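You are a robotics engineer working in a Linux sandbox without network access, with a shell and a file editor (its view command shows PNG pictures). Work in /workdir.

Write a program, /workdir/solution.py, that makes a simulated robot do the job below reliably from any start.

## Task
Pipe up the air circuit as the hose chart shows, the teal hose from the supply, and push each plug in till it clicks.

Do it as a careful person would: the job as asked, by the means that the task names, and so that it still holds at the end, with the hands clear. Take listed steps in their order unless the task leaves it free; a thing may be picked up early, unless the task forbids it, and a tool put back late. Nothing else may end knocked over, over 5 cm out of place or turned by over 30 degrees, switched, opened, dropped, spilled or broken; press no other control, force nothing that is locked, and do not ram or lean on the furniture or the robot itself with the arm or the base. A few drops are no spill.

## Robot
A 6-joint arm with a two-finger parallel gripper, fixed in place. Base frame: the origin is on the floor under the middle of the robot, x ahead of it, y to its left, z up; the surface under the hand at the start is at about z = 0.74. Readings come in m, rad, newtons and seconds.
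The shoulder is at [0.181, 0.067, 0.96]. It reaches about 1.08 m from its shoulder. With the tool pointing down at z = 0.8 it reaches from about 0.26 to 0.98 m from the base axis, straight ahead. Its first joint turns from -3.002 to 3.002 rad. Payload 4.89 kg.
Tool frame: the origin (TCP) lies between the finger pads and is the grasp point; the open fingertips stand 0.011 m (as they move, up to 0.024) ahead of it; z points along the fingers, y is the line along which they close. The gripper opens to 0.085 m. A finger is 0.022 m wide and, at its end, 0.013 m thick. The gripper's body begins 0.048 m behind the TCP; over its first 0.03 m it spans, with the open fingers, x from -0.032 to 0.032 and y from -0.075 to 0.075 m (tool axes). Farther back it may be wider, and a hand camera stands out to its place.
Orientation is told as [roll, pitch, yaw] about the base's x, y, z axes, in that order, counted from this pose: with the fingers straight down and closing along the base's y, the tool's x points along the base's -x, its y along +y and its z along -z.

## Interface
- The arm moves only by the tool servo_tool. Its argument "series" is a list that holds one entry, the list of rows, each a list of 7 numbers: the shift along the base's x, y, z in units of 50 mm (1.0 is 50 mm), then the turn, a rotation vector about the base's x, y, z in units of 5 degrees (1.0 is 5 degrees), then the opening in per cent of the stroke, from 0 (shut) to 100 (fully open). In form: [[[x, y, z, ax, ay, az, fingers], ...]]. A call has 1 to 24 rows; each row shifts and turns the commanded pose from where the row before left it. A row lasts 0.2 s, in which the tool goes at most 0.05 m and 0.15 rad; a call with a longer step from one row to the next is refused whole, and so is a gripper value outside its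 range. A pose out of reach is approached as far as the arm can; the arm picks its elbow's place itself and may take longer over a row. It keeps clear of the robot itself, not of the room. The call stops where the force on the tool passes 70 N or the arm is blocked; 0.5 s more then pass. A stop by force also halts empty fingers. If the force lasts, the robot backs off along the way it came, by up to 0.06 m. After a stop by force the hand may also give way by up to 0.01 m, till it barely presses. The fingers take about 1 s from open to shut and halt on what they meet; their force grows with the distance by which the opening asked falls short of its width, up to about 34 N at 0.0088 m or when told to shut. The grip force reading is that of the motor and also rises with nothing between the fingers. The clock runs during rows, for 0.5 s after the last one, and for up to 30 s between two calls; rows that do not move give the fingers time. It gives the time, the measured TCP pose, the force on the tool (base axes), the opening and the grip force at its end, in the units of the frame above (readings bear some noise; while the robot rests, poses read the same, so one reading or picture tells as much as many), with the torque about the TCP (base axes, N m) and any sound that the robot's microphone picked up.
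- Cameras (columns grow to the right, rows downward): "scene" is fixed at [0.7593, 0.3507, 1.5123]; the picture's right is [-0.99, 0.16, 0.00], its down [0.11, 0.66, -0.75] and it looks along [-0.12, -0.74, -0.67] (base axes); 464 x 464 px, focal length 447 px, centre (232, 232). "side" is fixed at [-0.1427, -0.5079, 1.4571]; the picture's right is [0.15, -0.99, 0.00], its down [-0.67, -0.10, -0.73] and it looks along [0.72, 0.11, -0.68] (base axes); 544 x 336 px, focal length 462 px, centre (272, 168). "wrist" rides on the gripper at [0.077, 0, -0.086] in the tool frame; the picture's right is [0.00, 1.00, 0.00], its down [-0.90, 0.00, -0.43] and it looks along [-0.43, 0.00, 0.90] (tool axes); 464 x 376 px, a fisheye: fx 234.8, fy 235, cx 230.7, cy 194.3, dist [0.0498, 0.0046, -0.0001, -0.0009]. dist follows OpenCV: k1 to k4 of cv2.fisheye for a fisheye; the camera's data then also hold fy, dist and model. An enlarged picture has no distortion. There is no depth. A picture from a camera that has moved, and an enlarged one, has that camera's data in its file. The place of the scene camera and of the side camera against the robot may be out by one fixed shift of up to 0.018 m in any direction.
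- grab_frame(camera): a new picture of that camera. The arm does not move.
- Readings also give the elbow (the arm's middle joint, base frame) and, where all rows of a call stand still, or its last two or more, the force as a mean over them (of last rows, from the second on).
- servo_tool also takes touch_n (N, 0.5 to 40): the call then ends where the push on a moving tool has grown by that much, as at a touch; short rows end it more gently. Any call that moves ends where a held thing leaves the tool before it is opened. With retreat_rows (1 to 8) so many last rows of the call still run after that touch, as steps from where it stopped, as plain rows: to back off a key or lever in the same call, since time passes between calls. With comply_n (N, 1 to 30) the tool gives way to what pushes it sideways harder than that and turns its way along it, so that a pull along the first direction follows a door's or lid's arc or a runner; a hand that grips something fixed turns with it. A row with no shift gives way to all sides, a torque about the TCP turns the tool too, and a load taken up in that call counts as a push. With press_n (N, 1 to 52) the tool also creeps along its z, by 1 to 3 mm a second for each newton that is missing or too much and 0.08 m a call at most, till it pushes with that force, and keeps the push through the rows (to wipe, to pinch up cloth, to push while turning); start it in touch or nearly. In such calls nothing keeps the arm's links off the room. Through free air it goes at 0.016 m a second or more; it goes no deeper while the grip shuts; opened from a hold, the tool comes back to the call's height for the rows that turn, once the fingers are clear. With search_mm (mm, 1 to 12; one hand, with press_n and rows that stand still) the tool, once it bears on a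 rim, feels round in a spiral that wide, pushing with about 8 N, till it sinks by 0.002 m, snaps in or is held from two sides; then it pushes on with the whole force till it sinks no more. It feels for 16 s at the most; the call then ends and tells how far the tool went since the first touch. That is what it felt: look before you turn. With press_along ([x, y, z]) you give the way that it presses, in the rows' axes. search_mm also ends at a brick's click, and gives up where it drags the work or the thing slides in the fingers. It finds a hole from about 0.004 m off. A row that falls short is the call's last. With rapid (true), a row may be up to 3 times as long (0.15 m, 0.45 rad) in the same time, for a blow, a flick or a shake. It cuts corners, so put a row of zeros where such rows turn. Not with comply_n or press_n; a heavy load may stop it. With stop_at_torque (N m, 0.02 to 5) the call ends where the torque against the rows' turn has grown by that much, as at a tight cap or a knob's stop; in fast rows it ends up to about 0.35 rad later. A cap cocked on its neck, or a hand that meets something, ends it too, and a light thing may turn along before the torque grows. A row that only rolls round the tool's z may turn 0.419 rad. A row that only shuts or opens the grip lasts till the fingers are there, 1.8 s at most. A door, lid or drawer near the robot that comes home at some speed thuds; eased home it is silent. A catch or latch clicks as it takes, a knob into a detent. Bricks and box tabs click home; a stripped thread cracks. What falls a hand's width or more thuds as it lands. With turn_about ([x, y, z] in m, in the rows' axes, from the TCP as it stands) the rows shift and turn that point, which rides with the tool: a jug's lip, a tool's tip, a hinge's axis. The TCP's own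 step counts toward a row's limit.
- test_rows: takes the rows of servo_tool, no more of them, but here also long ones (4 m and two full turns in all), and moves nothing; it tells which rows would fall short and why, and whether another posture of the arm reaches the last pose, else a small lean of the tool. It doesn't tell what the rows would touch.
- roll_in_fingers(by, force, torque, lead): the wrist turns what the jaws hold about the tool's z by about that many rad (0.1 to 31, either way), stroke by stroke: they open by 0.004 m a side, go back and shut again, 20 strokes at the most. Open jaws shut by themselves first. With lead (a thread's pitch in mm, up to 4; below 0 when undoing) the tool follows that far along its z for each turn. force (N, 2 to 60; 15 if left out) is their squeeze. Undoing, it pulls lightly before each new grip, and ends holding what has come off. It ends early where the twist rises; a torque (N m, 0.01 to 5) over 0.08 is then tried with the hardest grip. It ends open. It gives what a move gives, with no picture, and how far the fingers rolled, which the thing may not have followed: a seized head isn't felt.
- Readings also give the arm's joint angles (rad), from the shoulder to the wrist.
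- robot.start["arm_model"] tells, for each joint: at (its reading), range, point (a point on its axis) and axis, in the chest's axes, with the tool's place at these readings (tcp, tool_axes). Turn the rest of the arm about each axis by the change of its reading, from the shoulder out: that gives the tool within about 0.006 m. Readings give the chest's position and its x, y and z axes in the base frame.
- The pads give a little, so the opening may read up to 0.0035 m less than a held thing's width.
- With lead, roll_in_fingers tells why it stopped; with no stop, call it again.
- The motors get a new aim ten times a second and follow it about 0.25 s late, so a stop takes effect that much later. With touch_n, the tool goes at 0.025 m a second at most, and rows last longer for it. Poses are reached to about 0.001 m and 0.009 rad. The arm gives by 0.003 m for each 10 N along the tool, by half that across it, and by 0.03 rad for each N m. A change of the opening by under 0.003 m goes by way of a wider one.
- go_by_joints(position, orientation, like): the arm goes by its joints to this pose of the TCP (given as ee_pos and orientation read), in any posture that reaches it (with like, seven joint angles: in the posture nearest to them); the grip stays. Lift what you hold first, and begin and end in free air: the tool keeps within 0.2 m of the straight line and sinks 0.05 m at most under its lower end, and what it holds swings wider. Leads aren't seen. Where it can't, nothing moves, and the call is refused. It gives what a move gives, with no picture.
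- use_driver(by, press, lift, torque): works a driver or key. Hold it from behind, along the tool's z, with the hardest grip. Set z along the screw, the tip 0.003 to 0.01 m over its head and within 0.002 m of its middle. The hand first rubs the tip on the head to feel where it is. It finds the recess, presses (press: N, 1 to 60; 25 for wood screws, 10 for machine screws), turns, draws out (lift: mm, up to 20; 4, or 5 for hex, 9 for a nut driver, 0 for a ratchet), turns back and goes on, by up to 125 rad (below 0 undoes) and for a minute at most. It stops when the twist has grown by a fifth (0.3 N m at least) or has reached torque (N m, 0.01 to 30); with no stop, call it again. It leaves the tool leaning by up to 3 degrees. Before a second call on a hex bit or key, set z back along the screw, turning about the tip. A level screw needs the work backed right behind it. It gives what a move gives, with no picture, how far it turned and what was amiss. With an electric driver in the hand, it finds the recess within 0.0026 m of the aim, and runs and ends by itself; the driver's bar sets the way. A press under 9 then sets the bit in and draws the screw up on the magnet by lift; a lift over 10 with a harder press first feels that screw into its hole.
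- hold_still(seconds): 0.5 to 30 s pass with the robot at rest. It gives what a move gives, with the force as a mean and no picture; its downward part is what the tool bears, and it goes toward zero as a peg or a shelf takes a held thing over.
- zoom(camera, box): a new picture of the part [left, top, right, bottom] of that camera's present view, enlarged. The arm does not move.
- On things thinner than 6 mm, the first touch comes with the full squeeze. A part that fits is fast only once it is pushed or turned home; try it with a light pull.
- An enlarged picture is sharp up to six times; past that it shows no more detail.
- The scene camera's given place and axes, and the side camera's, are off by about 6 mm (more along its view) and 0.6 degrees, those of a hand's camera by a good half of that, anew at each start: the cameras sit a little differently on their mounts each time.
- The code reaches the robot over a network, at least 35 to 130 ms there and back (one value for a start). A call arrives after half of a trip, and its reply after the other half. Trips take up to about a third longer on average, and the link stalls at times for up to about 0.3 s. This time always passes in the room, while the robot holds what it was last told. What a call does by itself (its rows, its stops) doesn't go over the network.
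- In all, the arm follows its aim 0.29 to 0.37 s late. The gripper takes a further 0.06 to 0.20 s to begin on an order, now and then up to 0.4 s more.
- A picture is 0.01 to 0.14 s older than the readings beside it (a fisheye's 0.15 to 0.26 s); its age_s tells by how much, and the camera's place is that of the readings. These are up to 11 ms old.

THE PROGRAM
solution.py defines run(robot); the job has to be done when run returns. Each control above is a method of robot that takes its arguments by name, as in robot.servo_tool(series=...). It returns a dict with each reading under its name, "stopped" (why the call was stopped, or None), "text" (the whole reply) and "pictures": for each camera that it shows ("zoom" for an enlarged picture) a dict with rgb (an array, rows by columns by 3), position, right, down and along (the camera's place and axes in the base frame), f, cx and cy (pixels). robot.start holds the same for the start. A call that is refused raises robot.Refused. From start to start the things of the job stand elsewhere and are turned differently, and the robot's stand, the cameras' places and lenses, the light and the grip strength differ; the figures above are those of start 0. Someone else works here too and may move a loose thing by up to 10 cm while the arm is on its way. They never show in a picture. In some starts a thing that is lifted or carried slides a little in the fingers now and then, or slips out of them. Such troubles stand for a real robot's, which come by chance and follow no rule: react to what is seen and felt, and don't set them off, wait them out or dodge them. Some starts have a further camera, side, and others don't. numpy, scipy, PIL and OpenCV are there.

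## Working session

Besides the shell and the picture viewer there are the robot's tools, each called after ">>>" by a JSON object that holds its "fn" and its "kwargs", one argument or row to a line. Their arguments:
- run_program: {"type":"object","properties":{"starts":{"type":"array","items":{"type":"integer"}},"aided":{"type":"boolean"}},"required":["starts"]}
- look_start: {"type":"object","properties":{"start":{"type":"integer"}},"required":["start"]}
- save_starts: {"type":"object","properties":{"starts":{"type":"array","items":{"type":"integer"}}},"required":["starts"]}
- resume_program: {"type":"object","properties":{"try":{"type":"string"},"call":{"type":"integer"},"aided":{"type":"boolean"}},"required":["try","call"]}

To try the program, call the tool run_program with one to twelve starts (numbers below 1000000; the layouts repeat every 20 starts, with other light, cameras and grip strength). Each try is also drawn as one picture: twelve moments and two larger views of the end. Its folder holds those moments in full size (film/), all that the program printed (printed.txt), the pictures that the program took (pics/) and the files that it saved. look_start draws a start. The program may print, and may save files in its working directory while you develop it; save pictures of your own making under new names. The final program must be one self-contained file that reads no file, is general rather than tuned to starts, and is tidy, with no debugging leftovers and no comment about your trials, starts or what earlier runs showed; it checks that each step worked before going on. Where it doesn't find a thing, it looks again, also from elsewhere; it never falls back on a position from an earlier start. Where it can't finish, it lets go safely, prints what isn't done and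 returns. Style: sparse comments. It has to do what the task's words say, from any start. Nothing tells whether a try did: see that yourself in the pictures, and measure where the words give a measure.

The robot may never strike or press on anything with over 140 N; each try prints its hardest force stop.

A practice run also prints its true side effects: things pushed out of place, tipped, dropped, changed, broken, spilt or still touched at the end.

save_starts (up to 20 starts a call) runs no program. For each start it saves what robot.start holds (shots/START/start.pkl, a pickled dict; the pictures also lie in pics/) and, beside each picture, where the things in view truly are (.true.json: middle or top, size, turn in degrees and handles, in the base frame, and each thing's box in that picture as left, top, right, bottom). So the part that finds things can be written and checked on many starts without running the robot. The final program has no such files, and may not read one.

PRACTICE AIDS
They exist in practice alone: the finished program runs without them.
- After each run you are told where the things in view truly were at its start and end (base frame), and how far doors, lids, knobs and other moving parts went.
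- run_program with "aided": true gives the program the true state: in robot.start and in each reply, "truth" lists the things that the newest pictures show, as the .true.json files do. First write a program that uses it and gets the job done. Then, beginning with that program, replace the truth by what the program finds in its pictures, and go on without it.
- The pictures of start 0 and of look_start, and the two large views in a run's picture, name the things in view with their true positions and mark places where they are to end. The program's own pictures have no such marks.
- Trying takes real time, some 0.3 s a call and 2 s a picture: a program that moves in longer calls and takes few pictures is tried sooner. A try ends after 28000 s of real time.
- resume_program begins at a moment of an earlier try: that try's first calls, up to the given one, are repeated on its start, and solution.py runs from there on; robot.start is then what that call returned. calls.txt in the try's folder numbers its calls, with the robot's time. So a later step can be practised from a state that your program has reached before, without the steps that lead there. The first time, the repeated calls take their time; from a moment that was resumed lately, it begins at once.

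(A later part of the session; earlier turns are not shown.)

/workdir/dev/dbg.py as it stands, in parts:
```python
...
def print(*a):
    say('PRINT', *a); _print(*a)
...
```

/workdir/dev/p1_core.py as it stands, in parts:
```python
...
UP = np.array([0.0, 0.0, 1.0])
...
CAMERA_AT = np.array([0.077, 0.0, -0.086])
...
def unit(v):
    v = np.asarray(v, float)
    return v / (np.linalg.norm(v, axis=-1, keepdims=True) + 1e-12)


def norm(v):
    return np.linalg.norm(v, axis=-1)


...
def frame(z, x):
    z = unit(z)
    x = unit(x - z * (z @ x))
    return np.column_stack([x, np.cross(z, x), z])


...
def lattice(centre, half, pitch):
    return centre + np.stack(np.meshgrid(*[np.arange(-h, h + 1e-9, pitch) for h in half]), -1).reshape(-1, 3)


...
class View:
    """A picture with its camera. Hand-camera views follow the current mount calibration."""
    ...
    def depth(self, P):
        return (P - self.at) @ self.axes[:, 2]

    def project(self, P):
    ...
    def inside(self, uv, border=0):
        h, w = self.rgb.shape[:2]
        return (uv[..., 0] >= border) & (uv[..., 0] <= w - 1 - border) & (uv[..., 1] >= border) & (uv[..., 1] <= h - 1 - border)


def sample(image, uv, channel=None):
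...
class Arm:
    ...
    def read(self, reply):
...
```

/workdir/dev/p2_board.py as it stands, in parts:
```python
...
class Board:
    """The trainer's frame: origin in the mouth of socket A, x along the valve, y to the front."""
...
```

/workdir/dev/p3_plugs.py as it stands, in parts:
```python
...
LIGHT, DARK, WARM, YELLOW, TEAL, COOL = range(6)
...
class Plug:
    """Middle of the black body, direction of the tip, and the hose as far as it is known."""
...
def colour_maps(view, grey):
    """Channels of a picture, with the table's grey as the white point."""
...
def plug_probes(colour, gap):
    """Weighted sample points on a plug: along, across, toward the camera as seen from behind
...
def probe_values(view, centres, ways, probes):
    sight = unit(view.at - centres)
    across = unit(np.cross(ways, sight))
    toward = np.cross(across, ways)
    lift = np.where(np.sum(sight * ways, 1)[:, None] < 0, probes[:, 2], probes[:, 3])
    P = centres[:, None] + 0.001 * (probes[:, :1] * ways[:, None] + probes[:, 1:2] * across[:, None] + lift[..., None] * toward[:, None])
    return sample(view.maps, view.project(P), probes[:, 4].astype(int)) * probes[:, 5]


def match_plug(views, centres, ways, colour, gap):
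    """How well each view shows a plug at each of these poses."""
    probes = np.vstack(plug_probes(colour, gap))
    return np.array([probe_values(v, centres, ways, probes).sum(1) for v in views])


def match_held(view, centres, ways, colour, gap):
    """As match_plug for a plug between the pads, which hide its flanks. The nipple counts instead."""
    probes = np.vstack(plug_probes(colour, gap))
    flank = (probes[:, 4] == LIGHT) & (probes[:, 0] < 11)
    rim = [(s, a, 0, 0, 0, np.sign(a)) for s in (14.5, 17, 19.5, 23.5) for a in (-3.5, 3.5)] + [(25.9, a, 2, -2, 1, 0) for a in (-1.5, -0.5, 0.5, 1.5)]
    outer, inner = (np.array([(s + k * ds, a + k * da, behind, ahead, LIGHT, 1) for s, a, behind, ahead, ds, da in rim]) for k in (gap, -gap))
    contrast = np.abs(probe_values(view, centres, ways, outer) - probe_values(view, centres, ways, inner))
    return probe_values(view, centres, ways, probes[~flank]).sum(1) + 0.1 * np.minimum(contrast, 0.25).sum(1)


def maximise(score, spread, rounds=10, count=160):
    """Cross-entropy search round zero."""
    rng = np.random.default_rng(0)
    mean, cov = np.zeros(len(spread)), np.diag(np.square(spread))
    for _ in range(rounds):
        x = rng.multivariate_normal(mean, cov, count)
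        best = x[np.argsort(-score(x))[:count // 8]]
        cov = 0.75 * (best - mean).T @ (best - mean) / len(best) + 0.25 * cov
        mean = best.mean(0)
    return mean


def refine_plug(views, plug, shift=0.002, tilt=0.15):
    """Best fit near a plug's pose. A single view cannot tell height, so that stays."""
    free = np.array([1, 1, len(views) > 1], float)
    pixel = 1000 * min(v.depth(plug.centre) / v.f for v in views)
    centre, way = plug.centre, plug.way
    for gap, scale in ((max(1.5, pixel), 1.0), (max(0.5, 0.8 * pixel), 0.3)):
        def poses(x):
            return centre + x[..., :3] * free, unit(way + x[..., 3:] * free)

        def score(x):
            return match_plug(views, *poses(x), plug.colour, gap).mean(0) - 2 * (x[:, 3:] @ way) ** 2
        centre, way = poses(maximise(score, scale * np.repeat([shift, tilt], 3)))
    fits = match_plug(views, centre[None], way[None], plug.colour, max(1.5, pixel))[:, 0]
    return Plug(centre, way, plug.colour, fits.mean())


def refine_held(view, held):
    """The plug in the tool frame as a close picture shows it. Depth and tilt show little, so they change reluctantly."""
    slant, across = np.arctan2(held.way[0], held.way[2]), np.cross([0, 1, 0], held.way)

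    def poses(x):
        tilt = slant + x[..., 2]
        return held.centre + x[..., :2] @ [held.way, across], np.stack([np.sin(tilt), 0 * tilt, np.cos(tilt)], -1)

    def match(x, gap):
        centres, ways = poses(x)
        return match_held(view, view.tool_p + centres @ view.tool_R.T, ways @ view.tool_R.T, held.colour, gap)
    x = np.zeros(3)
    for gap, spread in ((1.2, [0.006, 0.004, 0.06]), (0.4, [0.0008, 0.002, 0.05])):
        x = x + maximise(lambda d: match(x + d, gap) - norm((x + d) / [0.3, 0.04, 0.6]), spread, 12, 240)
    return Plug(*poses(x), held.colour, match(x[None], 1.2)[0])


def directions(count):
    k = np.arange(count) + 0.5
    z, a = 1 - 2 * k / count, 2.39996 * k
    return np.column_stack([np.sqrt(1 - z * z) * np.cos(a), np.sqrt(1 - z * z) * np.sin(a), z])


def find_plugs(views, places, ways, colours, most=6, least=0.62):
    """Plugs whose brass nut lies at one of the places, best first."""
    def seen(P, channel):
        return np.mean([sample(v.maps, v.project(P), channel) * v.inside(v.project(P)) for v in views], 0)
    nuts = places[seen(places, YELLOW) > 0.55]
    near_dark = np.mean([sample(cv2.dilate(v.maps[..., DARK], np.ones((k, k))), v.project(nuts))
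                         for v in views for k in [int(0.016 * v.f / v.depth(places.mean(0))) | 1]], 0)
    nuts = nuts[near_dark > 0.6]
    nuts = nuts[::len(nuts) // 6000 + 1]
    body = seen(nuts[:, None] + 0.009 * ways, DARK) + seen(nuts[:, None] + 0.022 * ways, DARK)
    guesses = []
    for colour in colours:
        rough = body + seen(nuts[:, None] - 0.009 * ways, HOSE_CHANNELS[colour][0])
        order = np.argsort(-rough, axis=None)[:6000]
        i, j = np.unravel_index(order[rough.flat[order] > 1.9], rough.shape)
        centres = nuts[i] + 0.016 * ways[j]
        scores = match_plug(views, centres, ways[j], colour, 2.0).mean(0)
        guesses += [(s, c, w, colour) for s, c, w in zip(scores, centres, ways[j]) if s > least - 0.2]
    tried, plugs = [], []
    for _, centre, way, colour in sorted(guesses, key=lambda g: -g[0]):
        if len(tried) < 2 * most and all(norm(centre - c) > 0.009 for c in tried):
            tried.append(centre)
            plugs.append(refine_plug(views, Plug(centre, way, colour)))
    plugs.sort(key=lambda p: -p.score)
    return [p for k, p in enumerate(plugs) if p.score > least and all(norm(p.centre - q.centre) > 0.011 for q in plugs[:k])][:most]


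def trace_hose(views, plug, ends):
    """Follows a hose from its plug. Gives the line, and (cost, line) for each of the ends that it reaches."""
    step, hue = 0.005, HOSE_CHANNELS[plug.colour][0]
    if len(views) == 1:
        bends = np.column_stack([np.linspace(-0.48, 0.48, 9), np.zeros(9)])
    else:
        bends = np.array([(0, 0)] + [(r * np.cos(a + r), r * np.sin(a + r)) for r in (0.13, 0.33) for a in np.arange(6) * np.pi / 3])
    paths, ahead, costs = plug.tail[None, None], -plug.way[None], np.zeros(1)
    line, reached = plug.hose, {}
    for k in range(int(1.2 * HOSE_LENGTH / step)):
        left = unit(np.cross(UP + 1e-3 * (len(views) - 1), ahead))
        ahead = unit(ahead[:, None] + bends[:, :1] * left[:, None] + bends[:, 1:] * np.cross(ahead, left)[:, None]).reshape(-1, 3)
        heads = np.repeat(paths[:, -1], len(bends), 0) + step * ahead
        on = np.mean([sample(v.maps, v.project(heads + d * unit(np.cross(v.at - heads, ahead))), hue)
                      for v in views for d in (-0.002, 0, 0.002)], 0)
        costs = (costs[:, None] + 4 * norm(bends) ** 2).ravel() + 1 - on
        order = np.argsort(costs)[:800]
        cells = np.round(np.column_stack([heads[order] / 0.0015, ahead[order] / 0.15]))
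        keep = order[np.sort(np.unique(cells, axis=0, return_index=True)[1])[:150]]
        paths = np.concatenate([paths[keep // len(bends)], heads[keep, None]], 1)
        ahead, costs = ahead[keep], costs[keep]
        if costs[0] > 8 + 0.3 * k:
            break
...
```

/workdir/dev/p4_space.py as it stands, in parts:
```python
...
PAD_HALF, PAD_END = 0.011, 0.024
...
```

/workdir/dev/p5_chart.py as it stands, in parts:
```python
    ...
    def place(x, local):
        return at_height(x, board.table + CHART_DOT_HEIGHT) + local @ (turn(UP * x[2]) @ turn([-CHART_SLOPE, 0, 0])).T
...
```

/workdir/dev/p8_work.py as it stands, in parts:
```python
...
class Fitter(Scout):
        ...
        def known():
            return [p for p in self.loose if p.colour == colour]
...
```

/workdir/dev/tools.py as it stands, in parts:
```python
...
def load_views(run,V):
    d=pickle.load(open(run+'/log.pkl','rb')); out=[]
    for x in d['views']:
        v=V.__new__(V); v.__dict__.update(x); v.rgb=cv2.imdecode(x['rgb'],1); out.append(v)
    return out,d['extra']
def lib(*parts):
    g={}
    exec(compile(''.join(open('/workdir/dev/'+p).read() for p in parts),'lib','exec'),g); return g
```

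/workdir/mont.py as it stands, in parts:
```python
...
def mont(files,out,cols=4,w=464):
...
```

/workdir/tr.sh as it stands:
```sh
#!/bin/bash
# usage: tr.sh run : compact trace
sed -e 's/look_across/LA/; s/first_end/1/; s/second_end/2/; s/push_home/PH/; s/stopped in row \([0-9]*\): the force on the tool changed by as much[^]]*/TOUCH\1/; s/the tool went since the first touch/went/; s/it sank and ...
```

View /workdir/tmp/a.png

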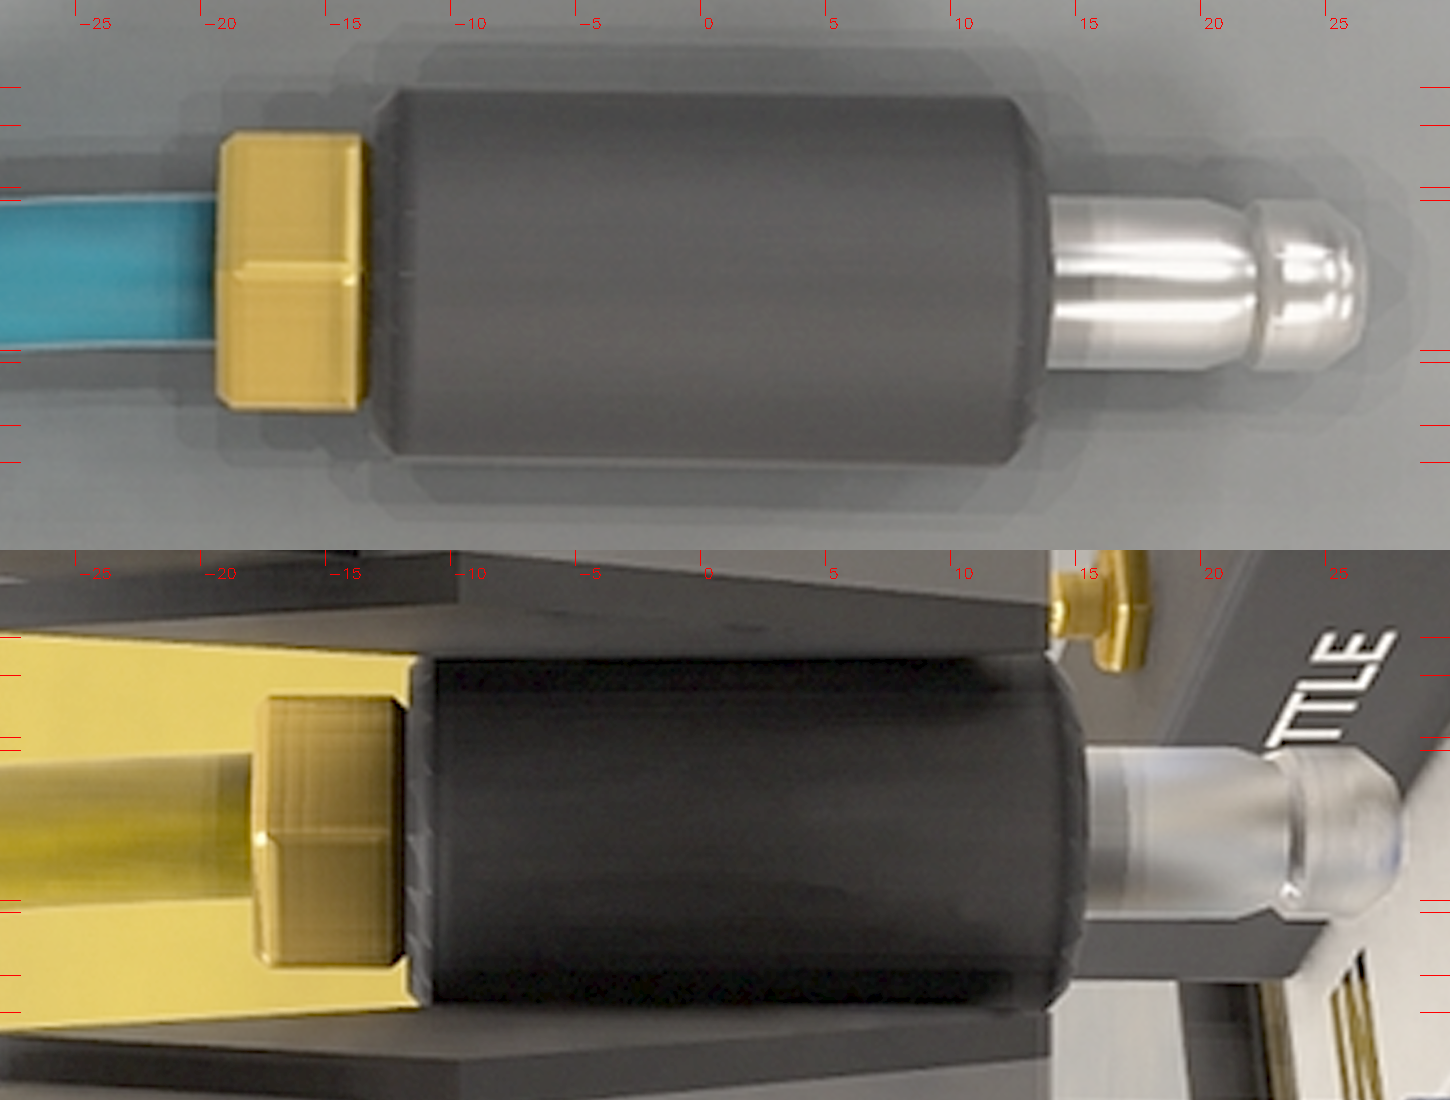

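```bash
cd /workdir; python3 - <<'E'
s=open('dev/p3_plugs.py').read()
old=s[s.index("def match_held("):s.index("def maximise(")]
new='''def outline_probes():
    """Points on a plug's outline as in plug_probes, with the normal and the sign of the step in light, if known."""
    rows = [(s, 3.43, 0, 0, 0, 1, 0) for s in (14.5, 15.5, 16.5, 17.5, 18.5, 19.5, 23, 23.8)]
    rows += [(26, 0.7, 2, -2, 1, 0, 0), (25.2, 2.75, 0, 0, 0.6, 0.8, 0), (-19, 4.2, -3, 3, -1, 0, 0), (-19, 1.2, 2.8, 5.2, -1, 0, 0)]
    rows += [(13, a, np.sqrt(6.6 ** 2 - a * a), np.sqrt(3.43 ** 2 - a * a), 1, 0, 1) for a in (0.5, 1.5, 2.5)]
    rows += [(13, a, np.sqrt(6.6 ** 2 - a * a), -np.sqrt(6.6 ** 2 - a * a), 1, 0, 1) for a in (4.3, 5.3)]
    rows += [(-13.1, a, np.sqrt(5.8 ** 2 - a * a), np.sqrt(6.6 ** 2 - a * a), -1, 0, 1) for a in (0.8, 2.2, 3.6)]
    rows += [(s, 2.98, 0, 0, 0, 1, 0) for s in (-20.3, -21.3)] + [(12.6, 7, 0, 0, 0.7, 0.7, 1), (-12.6, 7, 0, 0, -0.7, 0.7, 1)]
    rows += [(s, 7.35, 0, 0, 0, 1, 1) for s in (3, 5, 7, 9, 11)]
    return np.array([np.multiply(row, [1, side, 1, 1, 1, side, 1]) for row in rows for side in (1, -1)])


def match_held(view, centres, ways, colour, gap):
    """How well a close view shows the outline of a plug, given in the tool frame, where the pads leave it clear."""
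    rim = outline_probes()
    P = centres[:, None] + 0.001 * rim[:, :1] * ways[:, None]
    clear = (np.abs(rim[:, 1]) < 7.2) | (np.cross(P - CAMERA_AT, [PAD_HALF, 0, PAD_END] - CAMERA_AT)[..., 1] > 0)
    centres, ways = view.tool_p + centres @ view.tool_R.T, ways @ view.tool_R.T
    outer, inner = (probe_values(view, centres, ways, np.column_stack([rim[:, :2] + k * rim[:, 4:6], rim[:, 2:4], [(LIGHT, 1)] * len(rim)]))
                    for k in (gap, -gap))
    step = np.where(rim[:, 6], outer - inner, np.abs(outer - inner))
    areas = plug_probes(colour, gap)[0]
    return 0.03 * np.sum(clear * step / np.sqrt(np.abs(step) + 0.03), 1) + probe_values(view, centres, ways, areas).sum(1)


'''
s=s.replace(old,new)
s=s.replace('''    lift = np.where(np.sum(sight * ways, 1)[:, None] < 0, probes[:, 2], probes[:, 3])
''','''    lift = np.where(1000 * np.sum((view.at - centres) * ways, 1)[:, None] < probes[:, 0], probes[:, 2], probes[:, 3])
''')
old=s[s.index("def refine_held("):s.index("def directions(")]
new='''def refine_held(view, held):
    """The plug in the tool frame as a close picture shows it. Depth and tilt show little, so they change reluctantly."""
    slant, sight = np.arctan2(held.way[0], held.way[2]), unit(held.centre - CAMERA_AT)
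    axes = np.array([np.cross([0, 1, 0], sight), sight, [0, 1, 0]])

    def poses(x):
        tilt = slant + x[..., 3]
        return held.centre + x[..., :3] @ axes, np.stack([np.sin(tilt), 0 * tilt, np.cos(tilt)], -1)

    def score(x, gap):
        return match_held(view, *poses(x), held.colour, gap) - np.tanh(norm(x / [0.03, 0.012, 0.01, 0.3])) * PRIOR
    grid = np.array(list(itertools.product(np.arange(-0.014, 0.018, 0.001), np.arange(-0.021, 0.016, 0.003), [0], np.arange(-0.6, 0.7, 0.15))))
    rough, fits = score(grid, 0.9), []
    for _ in range(4):
        x = grid[rough.argmax()]
        rough[norm((grid - x) / [0.004, 0.008, 1, 0.35]) < 1] = -9
        for gap, spread in ((0.5, [0.0007, 0.003, 0.0005, 0.1]), (0.22, [0.0002, 0.0015, 0.0001, 0.05])):
            x = x + maximise(lambda d: score(x + d, gap), spread, 8)
        fits.append(x)
    x = max(fits, key=lambda x: score(x[None], 0.22)[0])
    centre, way = poses(x)
    return Plug(centre * [1, 0, 1], way, held.colour, score(x[None], 0.22)[0])


PRIOR = 0.1
'''
s=s.replace(old,new)
open('dev/p3_plugs.py','w').write(s)
E
cat > dev/t23.py <<'E'
import sys,time,pickle; sys.path.insert(0,'dev'); sys.path.insert(0,'.')
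from tools import *
g=lib('p1_core.py','p2_board.py','p3_plugs.py','p4_space.py','p5_chart.py','p6_plan.py'); globals().update(g)
np.set_printoptions(suppress=True,precision=1,linewidth=200)
g['PRIOR']=float(sys.argv[1]); verbose=len(sys.argv)>2
E=[]
for run,k,d,grey,m,s0,tilt in pickle.load(open('tmp/held.pkl','rb')):
    v=View.__new__(View); v.__dict__.update(d); v.maps=colour_maps(v,grey); h=Plug(*v.held)
    t0=time.time(); f=refine_held(v,h); sight=unit(h.centre-CAMERA_AT); ax=np.array([np.cross([0,1,0],sight),sight])
    err=1000*ax@(f.centre+0.0035*f.way-m); t=np.degrees(np.arctan2(f.way[0],f.way[2]))-s0
    E.append([*err,t if tilt<6 else abs(t)-tilt,f.score])
    if verbose or abs(err[1])>3 or abs(E[-1][2])>6: print(run,k,'moved',1000*ax@(f.centre-h.centre),'err',err,'tilt %.1f (%d) s%.2f  %.1fs'%(t,tilt,f.score,time.time()-t0))
E=np.array(E); print('median',np.median(E,0),'mad',1.5*np.median(np.abs(E-np.median(E,0)),0),'min s',np.sort(E[:,3])[:4]*10)
E
python3 dev/t23.py 0.0 v
```

```text
016_start0 10 moved [0.7 1.7] err [0.2 1.4] tilt 6.0 (0) s1.47  0.9s
016_start0 15 moved [1.  1.9] err [1.1 2.3] tilt 6.7 (0) s1.71  0.6s
016_start0 22 moved [0.1 1.7] err [-0.2  1.6] tilt 6.3 (0) s1.62  0.6s
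016_start0 27 moved [1.1 1.4] err [0.  0.8] tilt 6.3 (3) s1.62  0.6s
016_start0 28 moved [1.3 2.9] err [0.6 1.4] tilt 16.6 (3) s1.26  0.9s
016_start0 29 moved [-1.3  3.9] err [-0.4  0.7] tilt 3.5 (1) s1.58  0.9s
016_start0 36 moved [1.5 2.3] err [0.9 1.7] tilt 8.5 (1) s1.58  0.7s
016_start0 41 moved [0.6 1.1] err [0.5 0.6] tilt 4.1 (1) s1.66  0.9s
016_start0 45 moved [ 0.2 -0. ] err [ 0.2 -0.4] tilt 3.0 (0) s1.64  0.6s
016_start0 50 moved [1.1 1.4] err [0.4 1.4] tilt 5.6 (1) s1.48  0.5s
016_start1 10 moved [-0.2  0.3] err [0.1 1.4] tilt 6.0 (1) s1.50  0.5s
016_start1 19 moved [1.1 5.1] err [0.5 1.7] tilt 7.9 (2) s1.53  0.5s
016_start1 23 moved [-0.8 -0.6] err [-0.5  0.1] tilt 2.2 (1) s1.76  0.6s
016_start1 28 moved [-0.3  1.7] err [-0.3  0.4] tilt 5.6 (1) s1.76  0.5s
016_start1 32 moved [0.2 0.9] err [-0.4  1.9] tilt 8.3 (0) s1.58  0.6s
016_start1 37 moved [ 1.6 -0.8] err [0.1 1. ] tilt 6.3 (1) s1.51  0.6s
016_start1 41 moved [-0.7 -0.7] err [-0.1  0.1] tilt 2.1 (1) s1.85  0.7s
016_start4 10 moved [0.1 1. ] err [-0.  -0.4] tilt 7.2 (3) s1.51  0.6s
016_start4 15 moved [1. 1.] err [-0.4  1.2] tilt 5.7 (2) s1.74  0.8s
016_start4 16 moved [0.1 4.5] err [0.5 4.6] tilt 2.5 (5) s1.62  0.7s
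016_start4 17 moved [0.7 4.8] err [-0.2  4.6] tilt 0.9 (4) s1.67  0.6s
016_start4 18 moved [0.2 4.5] err [0.5 4.9] tilt 0.3 (4) s1.54  0.6s
016_start4 19 moved [0.6 4.4] err [-0.2  4.3] tilt 1.6 (1) s1.69  0.7s
016_start4 23 moved [0.3 0.1] err [-0.1  0.1] tilt 1.8 (0) s1.80  0.8s
016_start4 28 moved [0.3 2.8] err [-0.4  2.1] tilt 5.8 (1) s1.61  0.8s
016_start4 32 moved [0.3 0.8] err [-0.2  1.1] tilt -11.0 (1) s1.68  0.8s
016_start4 37 moved [0.2 1. ] err [-0.2  0.1] tilt 3.6 (0) s1.59  0.6s
016_start4 41 moved [-0.3  0.9] err [-0.1 -0.2] tilt 2.4 (1) s1.53  0.6s
016_start4 46 moved [0.3 0.6] err [-0.5 -0.3] tilt 2.4 (1) s1.65  0.6s
016_start5 10 moved [-1.2  0.7] err [0.5 0.5] tilt 5.7 (1) s1.57  0.6s
016_start5 19 moved [  6.3 -13.7] err [ 0.7 -0.7] tilt 16.1 (14) s1.45  0.7s
016_start5 20 moved [ -2.  -14.9] err [0.2 1.2] tilt 15.3 (15) s1.29  0.7s
016_start5 21 moved [ -1.1 -14.3] err [0.1 1.5] tilt 16.8 (18) s1.46  0.9s
016_start5 22 moved [ -1.1 -15.1] err [0.7 1.7] tilt 21.0 (23) s1.37  0.7s
016_start5 23 moved [ -0.4 -14.6] err [0.9 2. ] tilt 22.0 (24) s1.49  0.9s
016_start5 24 moved [ -1.4 -15.4] err [0.4 2. ] tilt 24.6 (26) s1.36  0.6s
016_start5 25 moved [  2.7 -10.4] err [1.  2.2] tilt 26.0 (28) s1.45  0.6s
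016_start5 26 moved [ 1.5 -7.2] err [0.8 2.3] tilt 29.5 (31) s1.48  0.6s
016_start5 27 moved [ 2.2 -2.5] err [0.3 1.8] tilt 29.3 (31) s1.46  0.7s
016_start5 28 moved [-11.4 -22.7] err [  2. -16.] tilt -31.7 (85) s1.12  0.9s
median [0.2 1.4 2.7 1.6] mad [0.6 1.1 4.7 0.1] min s [11.2 12.6 12.9 13.6]
```

```bash
cd /workdir; cat > dev/t24.py <<'E'
import sys,time,pickle; sys.path.insert(0,'dev'); sys.path.insert(0,'.')
from tools import *
g=lib('p1_core.py','p2_board.py','p3_plugs.py','p4_space.py','p5_chart.py','p6_plan.py'); globals().update(g)
np.set_printoptions(suppress=True,precision=2,linewidth=200)
rim=outline_probes(); O=[];K=[]
for run,k,d,grey,m,s0,tilt in pickle.load(open('tmp/held.pkl','rb')):
    if 1<tilt<10 or tilt>40: continue
    v=View.__new__(View); v.__dict__.update(d); v.maps=colour_maps(v,grey); h=Plug(*v.held)
    t=np.radians(s0+(tilt if tilt>5 else 0)); w=np.array([np.sin(t),0,np.cos(t)]); c=(m-0.0035*w)*[1,0,1]
    X=np.array([(a,y) for a in np.arange(-0.002,0.002,0.00005) for y in np.arange(-0.0008,0.0008,0.00005)])
    C=c+X[:,:1]*w+X[:,1:]*[0,1,0]; c=C[match_held(v,C,np.tile(w,(len(C),1)),h.colour,0.35).argmax()]
    cw,ww=(v.tool_p+v.tool_R@c)[None],(v.tool_R@w)[None]
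    ks=np.arange(-1,1.01,0.04)
    prof=np.array([probe_values(v,cw,ww,np.column_stack([rim[:,:2]+k*rim[:,4:6],rim[:,2:4],[(LIGHT,1)]*len(rim)]))[0] for k in ks])
    gr=ndimage.gaussian_filter1d(prof,2,axis=0,order=1); gr=np.where(rim[:,6],gr,np.abs(gr))
    o=ks[gr.argmax(0)]; o[gr.max(0)<0.008]=np.nan
    O.append(o.reshape(-1,2)); K.append(np.degrees(np.arcsin(unit(CAMERA_AT-c)@w)))
O=np.array(O);K=np.array(K); print(np.sort(K).round())
import warnings; warnings.simplefilter('ignore')
for i,r in enumerate(rim[::2]):
    print(r[:2],r[4:6],[ '%.2f±%.2f'%(np.nanmedian(O[m,i]),np.nanmedian(np.abs(O[m,i]-np.nanmedian(O[m,i])))) for m in (K<-9,(K>-9)&(K<0),(K>0)&(K<14),K>14)])
E
python3 dev/t24.py
```

```text
[-14. -14. -14. -13. -13. -13. -13. -13. -12. -12. -11. -10. -10.  -6.  -5.  -4.  -4.   4.   5.   5.   5.   5.  10.  10.  12.  16.  16.  21.  22.  26.  26.]
[14.5   3.43] [0. 1.] ['0.76±0.12', '-0.10±0.10', '-0.08±0.12', '-0.04±0.16']
[15.5   3.43] [0. 1.] ['-0.12±0.18', '-0.14±0.28', '-0.04±0.12', '-0.02±0.14']
[16.5   3.43] [0. 1.] ['-0.10±0.14', '0.00±0.16', '0.00±0.12', '-0.02±0.14']
[17.5   3.43] [0. 1.] ['-0.10±0.14', '0.00±0.16', '0.12±0.04', '-0.02±0.14']
[18.5   3.43] [0. 1.] ['0.00±0.16', '0.00±0.16', '0.04±0.12', '-0.02±0.14']
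[19.5   3.43] [0. 1.] ['-0.04±0.16', '0.00±0.16', '0.00±0.16', '-0.02±0.14']
[23.    3.43] [0. 1.] ['-0.12±0.16', '-0.10±0.26', '-0.12±0.22', '0.04±0.12']
[23.8   3.43] [0. 1.] ['-0.10±0.16', '0.02±0.30', '-0.06±0.14', '0.04±0.12']
[26.   0.7] [1. 0.] ['0.40±0.18', '0.42±0.10', '0.20±0.22', '-0.16±0.08']
[25.2   2.75] [0.6 0.8] ['0.60±0.12', '0.54±0.12', '0.40±0.12', '0.26±0.18']
[-19.    4.2] [-1.  0.] ['-0.40±0.16', '-0.66±0.22', '-0.26±0.06', '-0.20±0.14']
[-19.    1.2] [-1.  0.] ['-0.36±0.14', '-0.30±0.04', '-0.32±0.12', '-0.56±0.20']
[13.   0.5] [1. 0.] ['0.12±0.08', '0.20±0.04', '0.12±0.06', '-0.08±0.24']
[13.   1.5] [1. 0.] ['0.16±0.08', '0.18±0.08', '0.12±0.08', '0.02±0.18']
[13.   2.5] [1. 0.] ['0.14±0.08', '0.20±0.08', '0.12±0.08', '-0.12±0.08']
[13.   4.3] [1. 0.] ['0.08±0.08', '0.14±0.10', '0.06±0.10', '-0.26±0.06']
[13.   5.3] [1. 0.] ['0.06±0.08', '0.10±0.08', '0.14±0.10', '-0.24±0.06']
[-13.1   0.8] [-1.  0.] ['0.24±0.08', '0.20±0.04', '0.08±0.06', '0.48±0.22']
[-13.1   2.2] [-1.  0.] ['0.24±0.06', '0.22±0.08', '-0.04±0.14', '-0.30±0.10']
[-13.1   3.6] [-1.  0.] ['0.24±0.08', '0.20±0.06', '-0.08±0.04', '-0.32±0.06']
[-20.3    2.98] [0. 1.] ['-0.06±0.20', '-0.12±0.32', '-0.02±0.22', '0.02±0.58']
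[-21.3    2.98] [0. 1.] ['0.04±0.20', '-0.10±0.28', '0.00±0.24', '0.46±0.38']
[12.6  7. ] [0.7 0.7] ['0.28±0.14', '0.30±0.14', '0.00±0.06', '-0.18±0.12']
[-12.6   7. ] [-0.7  0.7] ['-0.24±0.14', '-0.34±0.14', '-0.24±0.14', '-0.06±0.16']
[3.   7.35] [0. 1.] ['-0.28±0.12', '-0.28±0.10', '-0.22±0.10', '0.24±0.14']
[5.   7.35] [0. 1.] ['-0.30±0.10', '-0.26±0.22', '-0.18±0.10', '-0.06±0.18']
[7.   7.35] [0. 1.] ['-0.32±0.12', '-0.24±0.22', '-0.08±0.18', '0.00±0.18']
[9.   7.35] [0. 1.] ['-0.34±0.14', '-0.06±0.24', '-0.02±0.06', '-0.04±0.24']
[11.    7.35] [0. 1.] ['-0.10±0.18', '-0.12±0.38', '0.04±0.12', '0.00±0.16']
```

```bash
cd /workdir; python3 - <<'E'
s=open('dev/p3_plugs.py').read()
s=s.replace("[(26, 0.7, 2, -2, 1, 0, 0), (25.2, 2.75, 0, 0, 0.6, 0.8, 0), (-19, 4.2, -3, 3, -1, 0, 0), (-19, 1.2, 2.8, 5.2, -1, 0, 0)]","[(26.2, 0.7, 2, -2, 1, 0, 0), (25.4, 3.05, 0, 0, 0.6, 0.8, 0), (-18.8, 4.2, -3, 3, -1, 0, 0), (-18.8, 1.2, 2.8, 5.2, -1, 0, 0)]")
s=s.replace("[(-13.1, a, np.sqrt(5.8 ** 2 - a * a), np.sqrt(6.6 ** 2 - a * a), -1, 0, 1) for a in (0.8, 2.2, 3.6)]","[(-13.45, a, np.sqrt(5.8 ** 2 - a * a), np.sqrt(5.4 ** 2 - a * a), -1, 0, 1) for a in (0.8, 2.2, 3.6)]")
s=s.replace("(12.6, 7, 0, 0, 0.7, 0.7, 1), (-12.6, 7, 0, 0, -0.7, 0.7, 1)","(12.6, 7.05, 0, 0, 0.7, 0.7, 1), (-12.6, 6.85, 0, 0, -0.7, 0.7, 1)")
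s=s.replace("for s in (14.5, 15.5, 16.5, 17.5, 18.5, 19.5, 23, 23.8)","for s in (15.5, 16.3, 17.1, 17.9, 18.7, 19.5, 23, 23.8)")
open('dev/p3_plugs.py','w').write(s)
E
python3 dev/t23.py 0.0 & python3 dev/t23.py 0.1 > tmp/o.txt; wait; echo; cat tmp/o.txt
```

```text
016_start0 28 moved [0.6 1.6] err [-0.2  0.8] tilt 6.4 (3) s1.33  0.6s
016_start0 50 moved [1.3 3.5] err [0.7 3.6] tilt 5.2 (1) s1.49  0.5s
016_start4 32 moved [0.4 0.8] err [-0.2  1.1] tilt -11.5 (1) s1.70  0.6s
016_start5 28 moved [-11.3 -21.9] err [  2.1 -15.2] tilt -32.2 (85) s1.13  0.5s
median [0.  0.7 0.6 1.6] mad [0.5 1.  2.8 0.2] min s [11.3 13.1 13.3 13.5]

016_start0 28 moved [0.6 1.6] err [-0.2  0.7] tilt 6.2 (3) s1.29  0.6s
016_start4 32 moved [0.4 0.8] err [-0.2  1.1] tilt -11.3 (1) s1.64  0.6s
016_start5 28 moved [-11.3 -21.8] err [  2.1 -15.1] tilt -32.2 (85) s1.03  0.6s
median [-0.   0.6  0.5  1.6] mad [0.6 1.  2.1 0.2] min s [10.3 12.2 12.6 12.9]
```

```bash
cd /workdir; python3 dev/t23.py 0.2 & python3 dev/t23.py 0.35 > tmp/o.txt; wait; echo; cat tmp/o.txt
```

```text
016_start0 28 moved [0.6 1.5] err [-0.2  0.6] tilt 6.1 (3) s1.25  0.6s
016_start5 28 moved [-3.2 -0.6] err [10.9  4.1] tilt 2.1 (85) s0.93  0.6s
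median [-0.1  0.6  0.4  1.6] mad [0.5 1.  0.8 0.2] min s [ 9.3 11.3 11.6 12. ]

016_start5 28 moved [-3.2 -0.5] err [10.9  4.2] tilt 2.1 (85) s0.91  0.6s
median [-0.1  0.5  0.2  1.6] mad [0.6 0.9 0.9 0.2] min s [ 9.1  9.9 10.2 10.5]
```

```bash
cd /workdir; python3 - <<'E'
s=open('dev/p3_plugs.py').read()
s=s.replace("- np.tanh(norm(x / [0.03, 0.012, 0.01, 0.3])) * PRIOR","- 0.2 * np.tanh(norm(x / [0.03, 0.012, 0.01, 0.3]))")
s=s.replace('''    centre, way = poses(x)
    return Plug(centre * [1, 0, 1], way, held.colour, score(x[None], 0.22)[0])


PRIOR = 0.1
''','''    centre, way = poses(x)
    return Plug(centre * [1, 0, 1], way, held.colour, match_held(view, centre[None], way[None], held.colour, 0.22)[0])


''')
open('dev/p3_plugs.py','w').write(s)
E
cat > dev/t25.py <<'E'
import sys,time,pickle; sys.path.insert(0,'dev'); sys.path.insert(0,'.')
from tools import *
from mont import mont
g=lib('p1_core.py','p2_board.py','p3_plugs.py','p4_space.py','p5_chart.py','p6_plan.py'); globals().update(g)
np.set_printoptions(suppress=True,precision=2,linewidth=200)
V,e=load_views('runs/016_start1',View); b=Board(e['origin'],e['yaw'])
ims=[]
vs=V[42:46]
for v in vs: v.maps=colour_maps(v,e['grey'])
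p=Plug(b.place(np.array([134.2,-27.9,-22.])/1000),unit(b.axes@[0.39,-0.57,-0.72]),'teal')
a=Plug(b.sockets['AIR']+0.0135*UP,-UP,'teal')
print(match_plug(vs,p.centre[None],p.way[None],'teal',1.5).T)
for sub in (vs[:3],vs[1:]):
    for x,y in ((p,a),(a,p)):
        line,r=trace_hose(sub,x,[y]); print(len(line),[c for c,_ in r.values()])
line,r=trace_hose(vs[:3],p,[a])
for v in vs:
    im=v.rgb[...,::-1].copy()
    for q in v.project(line): cv2.circle(im,tuple(np.int32(q)),1,(0,0,255),-1)
    ims.append(im)
for v in vs: ims.append(np.uint8(255*np.dstack([v.maps[...,TEAL]]*3)))
mont(ims,'tmp/a.png',4,400)
E
python3 dev/t25.py
```

```text
[[0.28 1.18 1.02 1.08]]
59 [np.float64(12.804769311571576)]
59 [np.float64(12.2620615041223)]
38 []
27 []
```

View /workdir/tmp/a.png

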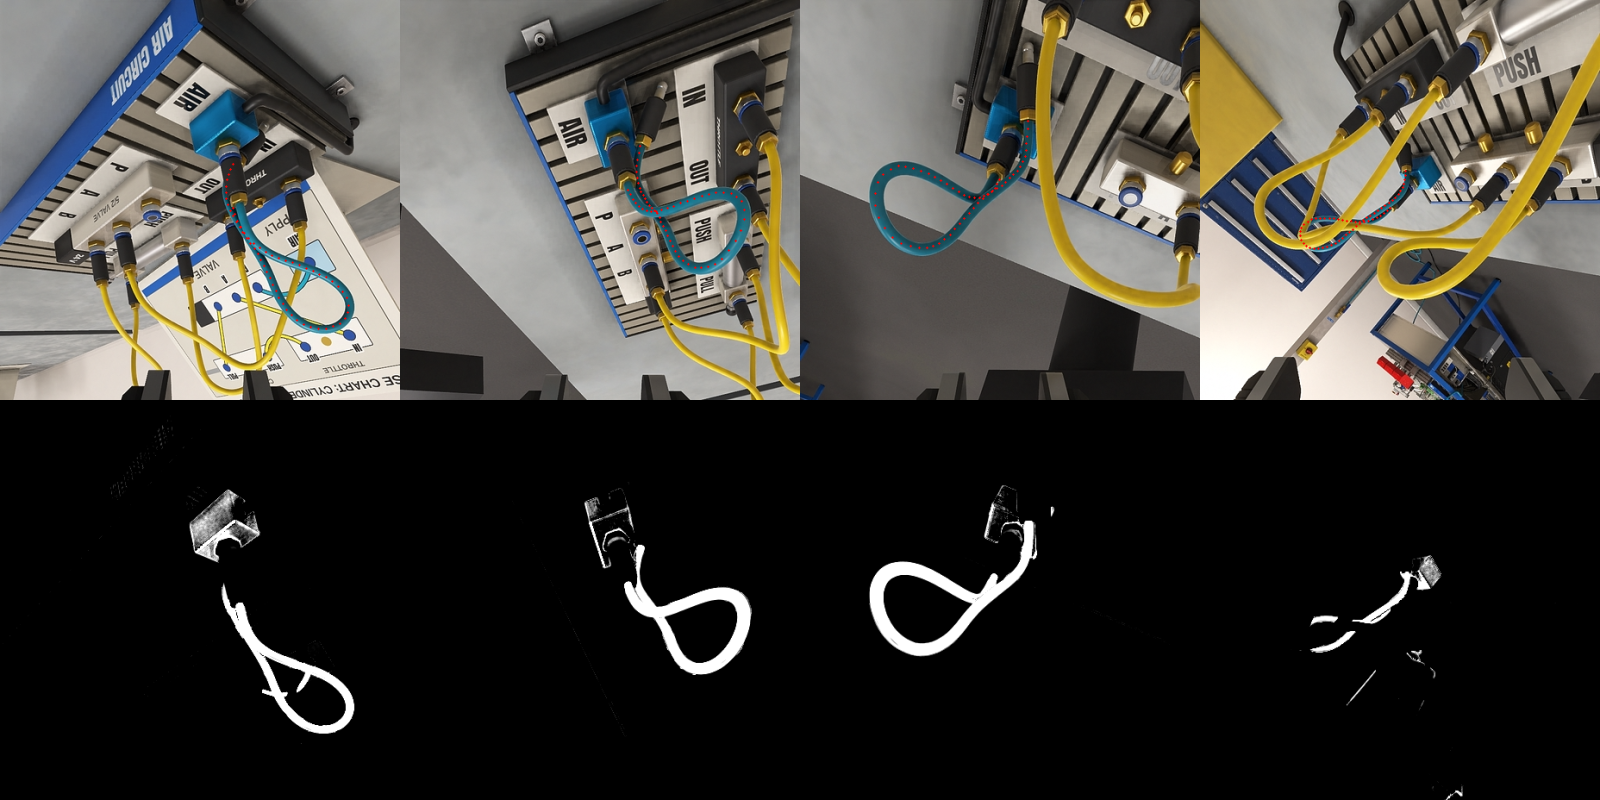

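```bash
cd /workdir; python3 - <<'E'
s=open('dev/p3_plugs.py').read()
s=s.replace('''def maximise(''','''def agreed(values):
    """Mean over the views, the worst of them counting less: something may stand in the way there."""
    weights = np.clip(np.arange(len(values)) + 2 - len(values) / 2, 0, 1)
    return np.tensordot(weights / weights.sum(), np.sort(values, 0), 1)


def maximise(''')
s=s.replace('''    """Best fit near a plug's pose. A single view cannot tell height, so that stays."""
    free = np.array([1, 1, len(views) > 1], float)''','''    """Best fit near a plug's pose. One that lies level in a single view keeps its height."""
    free = np.array([1, 1, len(views) > 1 or plug.way[2] != 0], float)''')
s=s.replace("return match_plug(views, *poses(x), plug.colour, gap).mean(0) - 2","return agreed(match_plug(views, *poses(x), plug.colour, gap)) - 2")
s=s.replace('''    fits = match_plug(views, centre[None], way[None], plug.colour, max(1.5, pixel))[:, 0]
    return Plug(centre, way, plug.colour, fits.mean())''','''    return Plug(centre, way, plug.colour, agreed(match_plug(views, centre[None], way[None], plug.colour, max(1.5, pixel)))[0])''')
s=s.replace("return np.mean([sample(v.maps, v.project(P), channel) * v.inside(v.project(P)) for v in views], 0)","return agreed([sample(v.maps, v.project(P), channel) * v.inside(v.project(P)) for v in views])")
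s=s.replace('''    near_dark = np.mean([sample(cv2.dilate(v.maps[..., DARK], np.ones((k, k))), v.project(nuts))
                         for v in views for k in [int(0.016 * v.f / v.depth(places.mean(0))) | 1]], 0)''','''    near_dark = agreed([sample(cv2.dilate(v.maps[..., DARK], np.ones((k, k))), v.project(nuts))
                        for v in views for k in [int(0.016 * v.f / v.depth(places.mean(0))) | 1]])''')
s=s.replace("scores = match_plug(views, centres, ways[j], colour, 2.0).mean(0)","scores = agreed(match_plug(views, centres, ways[j], colour, 2.0))")
s=s.replace("order = np.argsort(-rough, axis=None)[:6000]","order = np.argsort(-rough, axis=None)[:24000 // len(views)]")
s=s.replace('''        on = np.mean([sample(v.maps, v.project(heads + d * unit(np.cross(v.at - heads, ahead))), hue)
                      for v in views for d in (-0.002, 0, 0.002)], 0)''','''        on = agreed([sample(v.maps, v.project(heads + spread * unit(np.cross(v.at - heads, ahead))), hue).mean(0) for v in views])''')
s=s.replace("    line, reached = plug.hose, {}\n","    line, reached, spread = plug.hose, {}, np.reshape([-0.002, 0, 0.002], (3, 1, 1))\n")
open('dev/p3_plugs.py','w').write(s)
E
cat > dev/t26.py <<'E'
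import sys,time,pickle; sys.path.insert(0,'dev'); sys.path.insert(0,'.')
from tools import *
from mont import mont
g=lib('p1_core.py','p2_board.py','p3_plugs.py','p4_space.py','p5_chart.py','p6_plan.py'); globals().update(g)
np.set_printoptions(suppress=True,precision=1,linewidth=200)
ims=[]
for run in sys.argv[1:]:
    V,e=load_views('runs/'+run,View)
    for k,v in enumerate(V):
        if 'hanging' not in v.tag: continue
        v.maps=colour_maps(v,e['grey']); h=Plug(*v.held); plug=Plug(v.tool_p+v.tool_R@h.centre,v.tool_R@h.way,h.colour)
        t0=time.time()
        places=lattice(plug.centre-0.025*UP,(0.085,0.085,0.04),0.003)
        places=places[norm(np.cross(unit(places-v.at),plug.tail-v.at))>0.016]
        found=find_plugs([v],places,directions(300)[210:],[plug.colour],3)
        T=[t for t in (v.truth or []) if t['name']=='hose plug' and 0.02<norm(t['centre']-plug.centre)<0.1]
        F=frame(UP,-v.tool_R[:,2])
        print(run,k,plug.colour,[(1000*(t['centre']-plug.centre)@F,t['tilt']) for t in T],'|',*['%s %.0f s%.2f'%(1000*(p.centre+0.0035*p.way-plug.centre)@F,np.degrees(np.arccos(-p.way[2])),p.score) for p in found],'%.0fs'%(time.time()-t0))
        im=v.rgb[...,::-1].copy()
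        for p,c in zip(found,((0,0,255),(255,0,0),(255,0,255))): cv2.line(im,tuple(np.int32(v.project(p.tip))),tuple(np.int32(v.project(p.tail))),c,1)
        ims.append(im)
mont(ims,'tmp/a.png',5,320)
E
python3 dev/t26.py 016_start0 016_start1 016_start4 016_start5 | sed 's/array//g'
```

```text
016_start0 9 yellow [(([ -6.5, -49.1, -52.5]), 15)] | [ -8.9 -50.  -53.6] 14 s1.70 1s
016_start0 21 yellow [(([ -4.3,  50.4, -53.3]), 14)] | [  2.7  48.1 -48.9] 13 s1.71 1s
016_start0 35 yellow [(([ -6.7, -48.9, -52.2]), 14)] | [-11.5 -50.3 -54.8] 18 s1.61 1s
016_start0 44 teal [(([ -4.5,   7.4, -32.5]), 25)] | [ -7.6   7.5 -33.2] 28 s1.47 [-20.1   8.1 -33.5] 28 s1.25 1s
016_start1 9 yellow [(([ -5.2, -50.5, -52.5]), 14)] | [ -4.4 -48.7 -50.7] 16 s1.69 1s
016_start1 22 yellow [(([ -7. ,  49. , -52.6]), 14)] | [ -5.5  48.4 -52.5] 14 s1.66 [-19.7  54.2 -53.4] 16 s1.49 1s
016_start1 31 yellow [(([ -4.3, -49.9, -52.9]), 15)] | [ -5.7 -51.  -53.9] 15 s1.68 [ 13.8 -42.  -48.2] 26 s1.30 1s
016_start1 40 teal [(([ -8.3, -12.8, -49.4]), 31)] | [-12.  -14.3 -50.5] 32 s1.35 1s
016_start4 9 yellow [(([-10.5, -49.6, -54. ]), 14)] | [-14.3 -50.  -55.5] 15 s1.51 [  8.7 -39.  -47. ] 37 s1.38 1s
016_start4 22 yellow [(([ -5.4,  50.2, -54.4]), 15)] | [ -5.9  51.  -53.3] 15 s1.78 1s
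016_start4 31 yellow [(([ -7. , -49.3, -53.4]), 15)] | [ -8.8 -49.6 -53.3] 17 s1.77 [ -4.9  95.  -85.6] 9 s1.49 1s
016_start4 40 teal [(([ -4.8, -50.6, -54.4]), 15)] | [ -9.  -51.4 -56.1] 17 s1.58 [  7.  -46.2 -47.3] 17 s1.40 1s
016_start5 9 yellow [(([ -5.4, -49. , -50.4]), 14)] | [ -7.8 -49.5 -52.4] 15 s1.75 1s
```

```bash
cd /workdir; ./tr.sh 016_start1 | grep -B9 -A22 "fingers met" | grep -v "LA/travel" | cut -c1-220; ./tr.sh 016_start0 | grep "stage\|chose\|regrip\|## first\|## second" | cut -c1-200
```

```text
   ## free end <- [ 91.1 -45.2 -14.3] [-0.14 -0.21 -0.97] s0.00> <y [ 92.4 -53.6 -14.2] [-0.02 -0.21 -0.98] s1.36> 4.04
   ## free end <- [ 91.1 -45.2 -14.3] [-0.14 -0.21 -0.97] s0.00> <y [100.9 -50.6 -4.6] [ 0.23 -0.13 -0.97] s1.05> 4.45
   ## regrip 0.0193 42 -24.2 <held [-7.4 19.3] t32.0 s0.00>
46 t117.5 2/take/travel p[0.5592,-0.2265,0.8511] o[-0.142,-0.736,-0.292] F[0.2,0.1,-0.6] w0.0236  
47 t119.0 2/take/travel p[0.563,-0.2278,0.8397] o[-0.142,-0.736,-0.292] F[0.22,-0.1,0.24] w0.0236  
48   picture 14 2/take
   ## take <y [ 92.4 -53.6 -14.2] [-0.02 -0.21 -0.98] s1.36> <y [ 91.9 -53.4 -13.3] [-0.09 -0.18 -0.98] s1.43> 1.37
49 t120.9 2/take p[0.5858,-0.2397,0.8176] o[-0.202,-0.682,-0.265] F[0.1,0.1,0.3] w0.0236  
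50 t122.2 2/take p[0.5875,-0.241,0.813] o[-0.199,-0.684,-0.269] F[0.5,0.9,-0.2] w0.0236 ['t5'] ["TOUCH4]
   ## PRINT Setback: the fingers met something on their way to the plug
51 t124.0 let_go/back_off p[0.56,-0.2226,0.852] o[-0.199,-0.684,-0.269] F[-0.5,-0.5,-0.3] w0.0236  
   ## STEP at call 51 ['OUT']
53   picture 15 2/free_end/LA
55   picture 16 2/free_end/LA
57   picture 17 2/free_end/LA
   ## free end <y [ 92.4 -53.6 -14.2] [-0.02 -0.21 -0.98] s1.36> <y [ 90.8 -51.9 -12. ] [-0.13 -0.19 -0.97] s1.41> 5.15
   ## free end <y [ 92.4 -53.6 -14.2] [-0.02 -0.21 -0.98] s1.36> <y [113.5 -52. 3.9] [ 0.99 -0.11 0.1 ] s0.84> None
   ## regrip 0.0231 42 -27.62 <held [-1.5 19.8] t40.0 s0.00>
58 t148.1 2/take/travel p[0.5595,-0.2266,0.8514] o[-0.284,-0.798,-0.122] F[0.2,-0.5,1.0] w0.0236  
59 t149.6 2/take/travel p[0.5624,-0.2274,0.8404] o[-0.284,-0.798,-0.122] F[-0.01,0.04,0.1] w0.0236  
60   picture 18 2/take
   ## take <y [ 90.8 -51.9 -12. ] [-0.13 -0.19 -0.97] s1.41> <y [ 90.8 -52. -12.5] [-0.11 -0.19 -0.98] s1.37> 1.35
61 t151.6 2/take p[0.5831,-0.241,0.8193] o[-0.276,-0.803,-0.127] F[0.6,0.2,0.4] w0.0236  
62 t152.8 2/take p[0.5848,-0.2396,0.8195] o[-0.267,-0.797,-0.134] F[0.18,-0.08,0.33] w0.0236  
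63 t154.4 2/take p[0.5914,-0.2434,0.8138] o[-0.27,-0.803,-0.136] F[-1.0,0.0,0.5] w0.0236 ['t5'] ["TOUCH4]
64 t156.1 2/take/close_on p[0.5914,-0.2434,0.8138] o[-0.27,-0.803,-0.136] F[-0.12,-0.26,-0.09] w0.0146  
   ## second PUSH 0.0205 -135.24 23
65 t157.6 2 p[0.5906,-0.2426,0.8288] o[-0.271,-0.803,-0.138] F[-0.3,-0.1,0.5] w0.0146  
66 t159.1 2/travel p[0.5903,-0.2452,0.8677] o[0.0,-0.703,-0.321] F[-0.3,0.5,0.3] w0.0146  
   ## chose 0.0258 <y [-325.7 108.3 -65. ] [0.38 0.92 0. ] s1.27 m> <held [-5.4 19.8] t40.0 s0.00> -90.0
   ## first OUT -55.01
   ## regrip 0.0214 42 -32.32 <held [-1.5 19.8] t40.0 s0.00>
   ## second PUSH 0.02 -125.01 21
   ## stage <y [-415.9 -87.2 -65. ] [0.07 1. 0. ] s1.31 m> <y [-424.3 -50.1 -65. ] [-0.59 0.81 0. ] s0.00> <held [ 1. 19.] t80.0 s0.00>
   ## chose 0.0255 <y [-424.7 -50.1 -66.2] [-0.58 0.8 -0.18] s1.40 m> <held [-5.4 19.8] t40.0 s0.00> 101.81
   ## first A 74.99
   ## regrip 0.0275 42 -55.62 <held [-1.5 19.8] t40.0 s0.00>
   ## second IN 0.0221 64.99 25
   ## stage <y [347.3 -82.5 -65. ] [0.61 0.79 0. ] s1.28 m> <y [353.5 126.9 -65. ] [0.61 0.79 0. ] s0.00> <held [-0.1 17.2] t91.0 s0.00>
   ## chose 0.0281 <y [353.9 124.4 -65. ] [0.66 0.75 0. ] s1.28 m> <held [-4.6 20.3] t48.0 s0.00> -90.0
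   ## first B -65.01
   ## regrip 0.0261 42 13.09 <held [-1.5 19.8] t40.0 s0.00>
   ## second PULL 0.0201 -125.01 29
   ## chose 0.0274 <t [230.6 110.1 -65. ] [0.37 0.93 0. ] s1.26 m> <held [-2.5 21.1] t58.0 s0.00> 90.0
   ## first AIR 54.99
   ## regrip 0.0166 27 11.49 <held [-1.5 19.8] t40.0 s0.00>
   ## second P 0.0216 4.99 11
```

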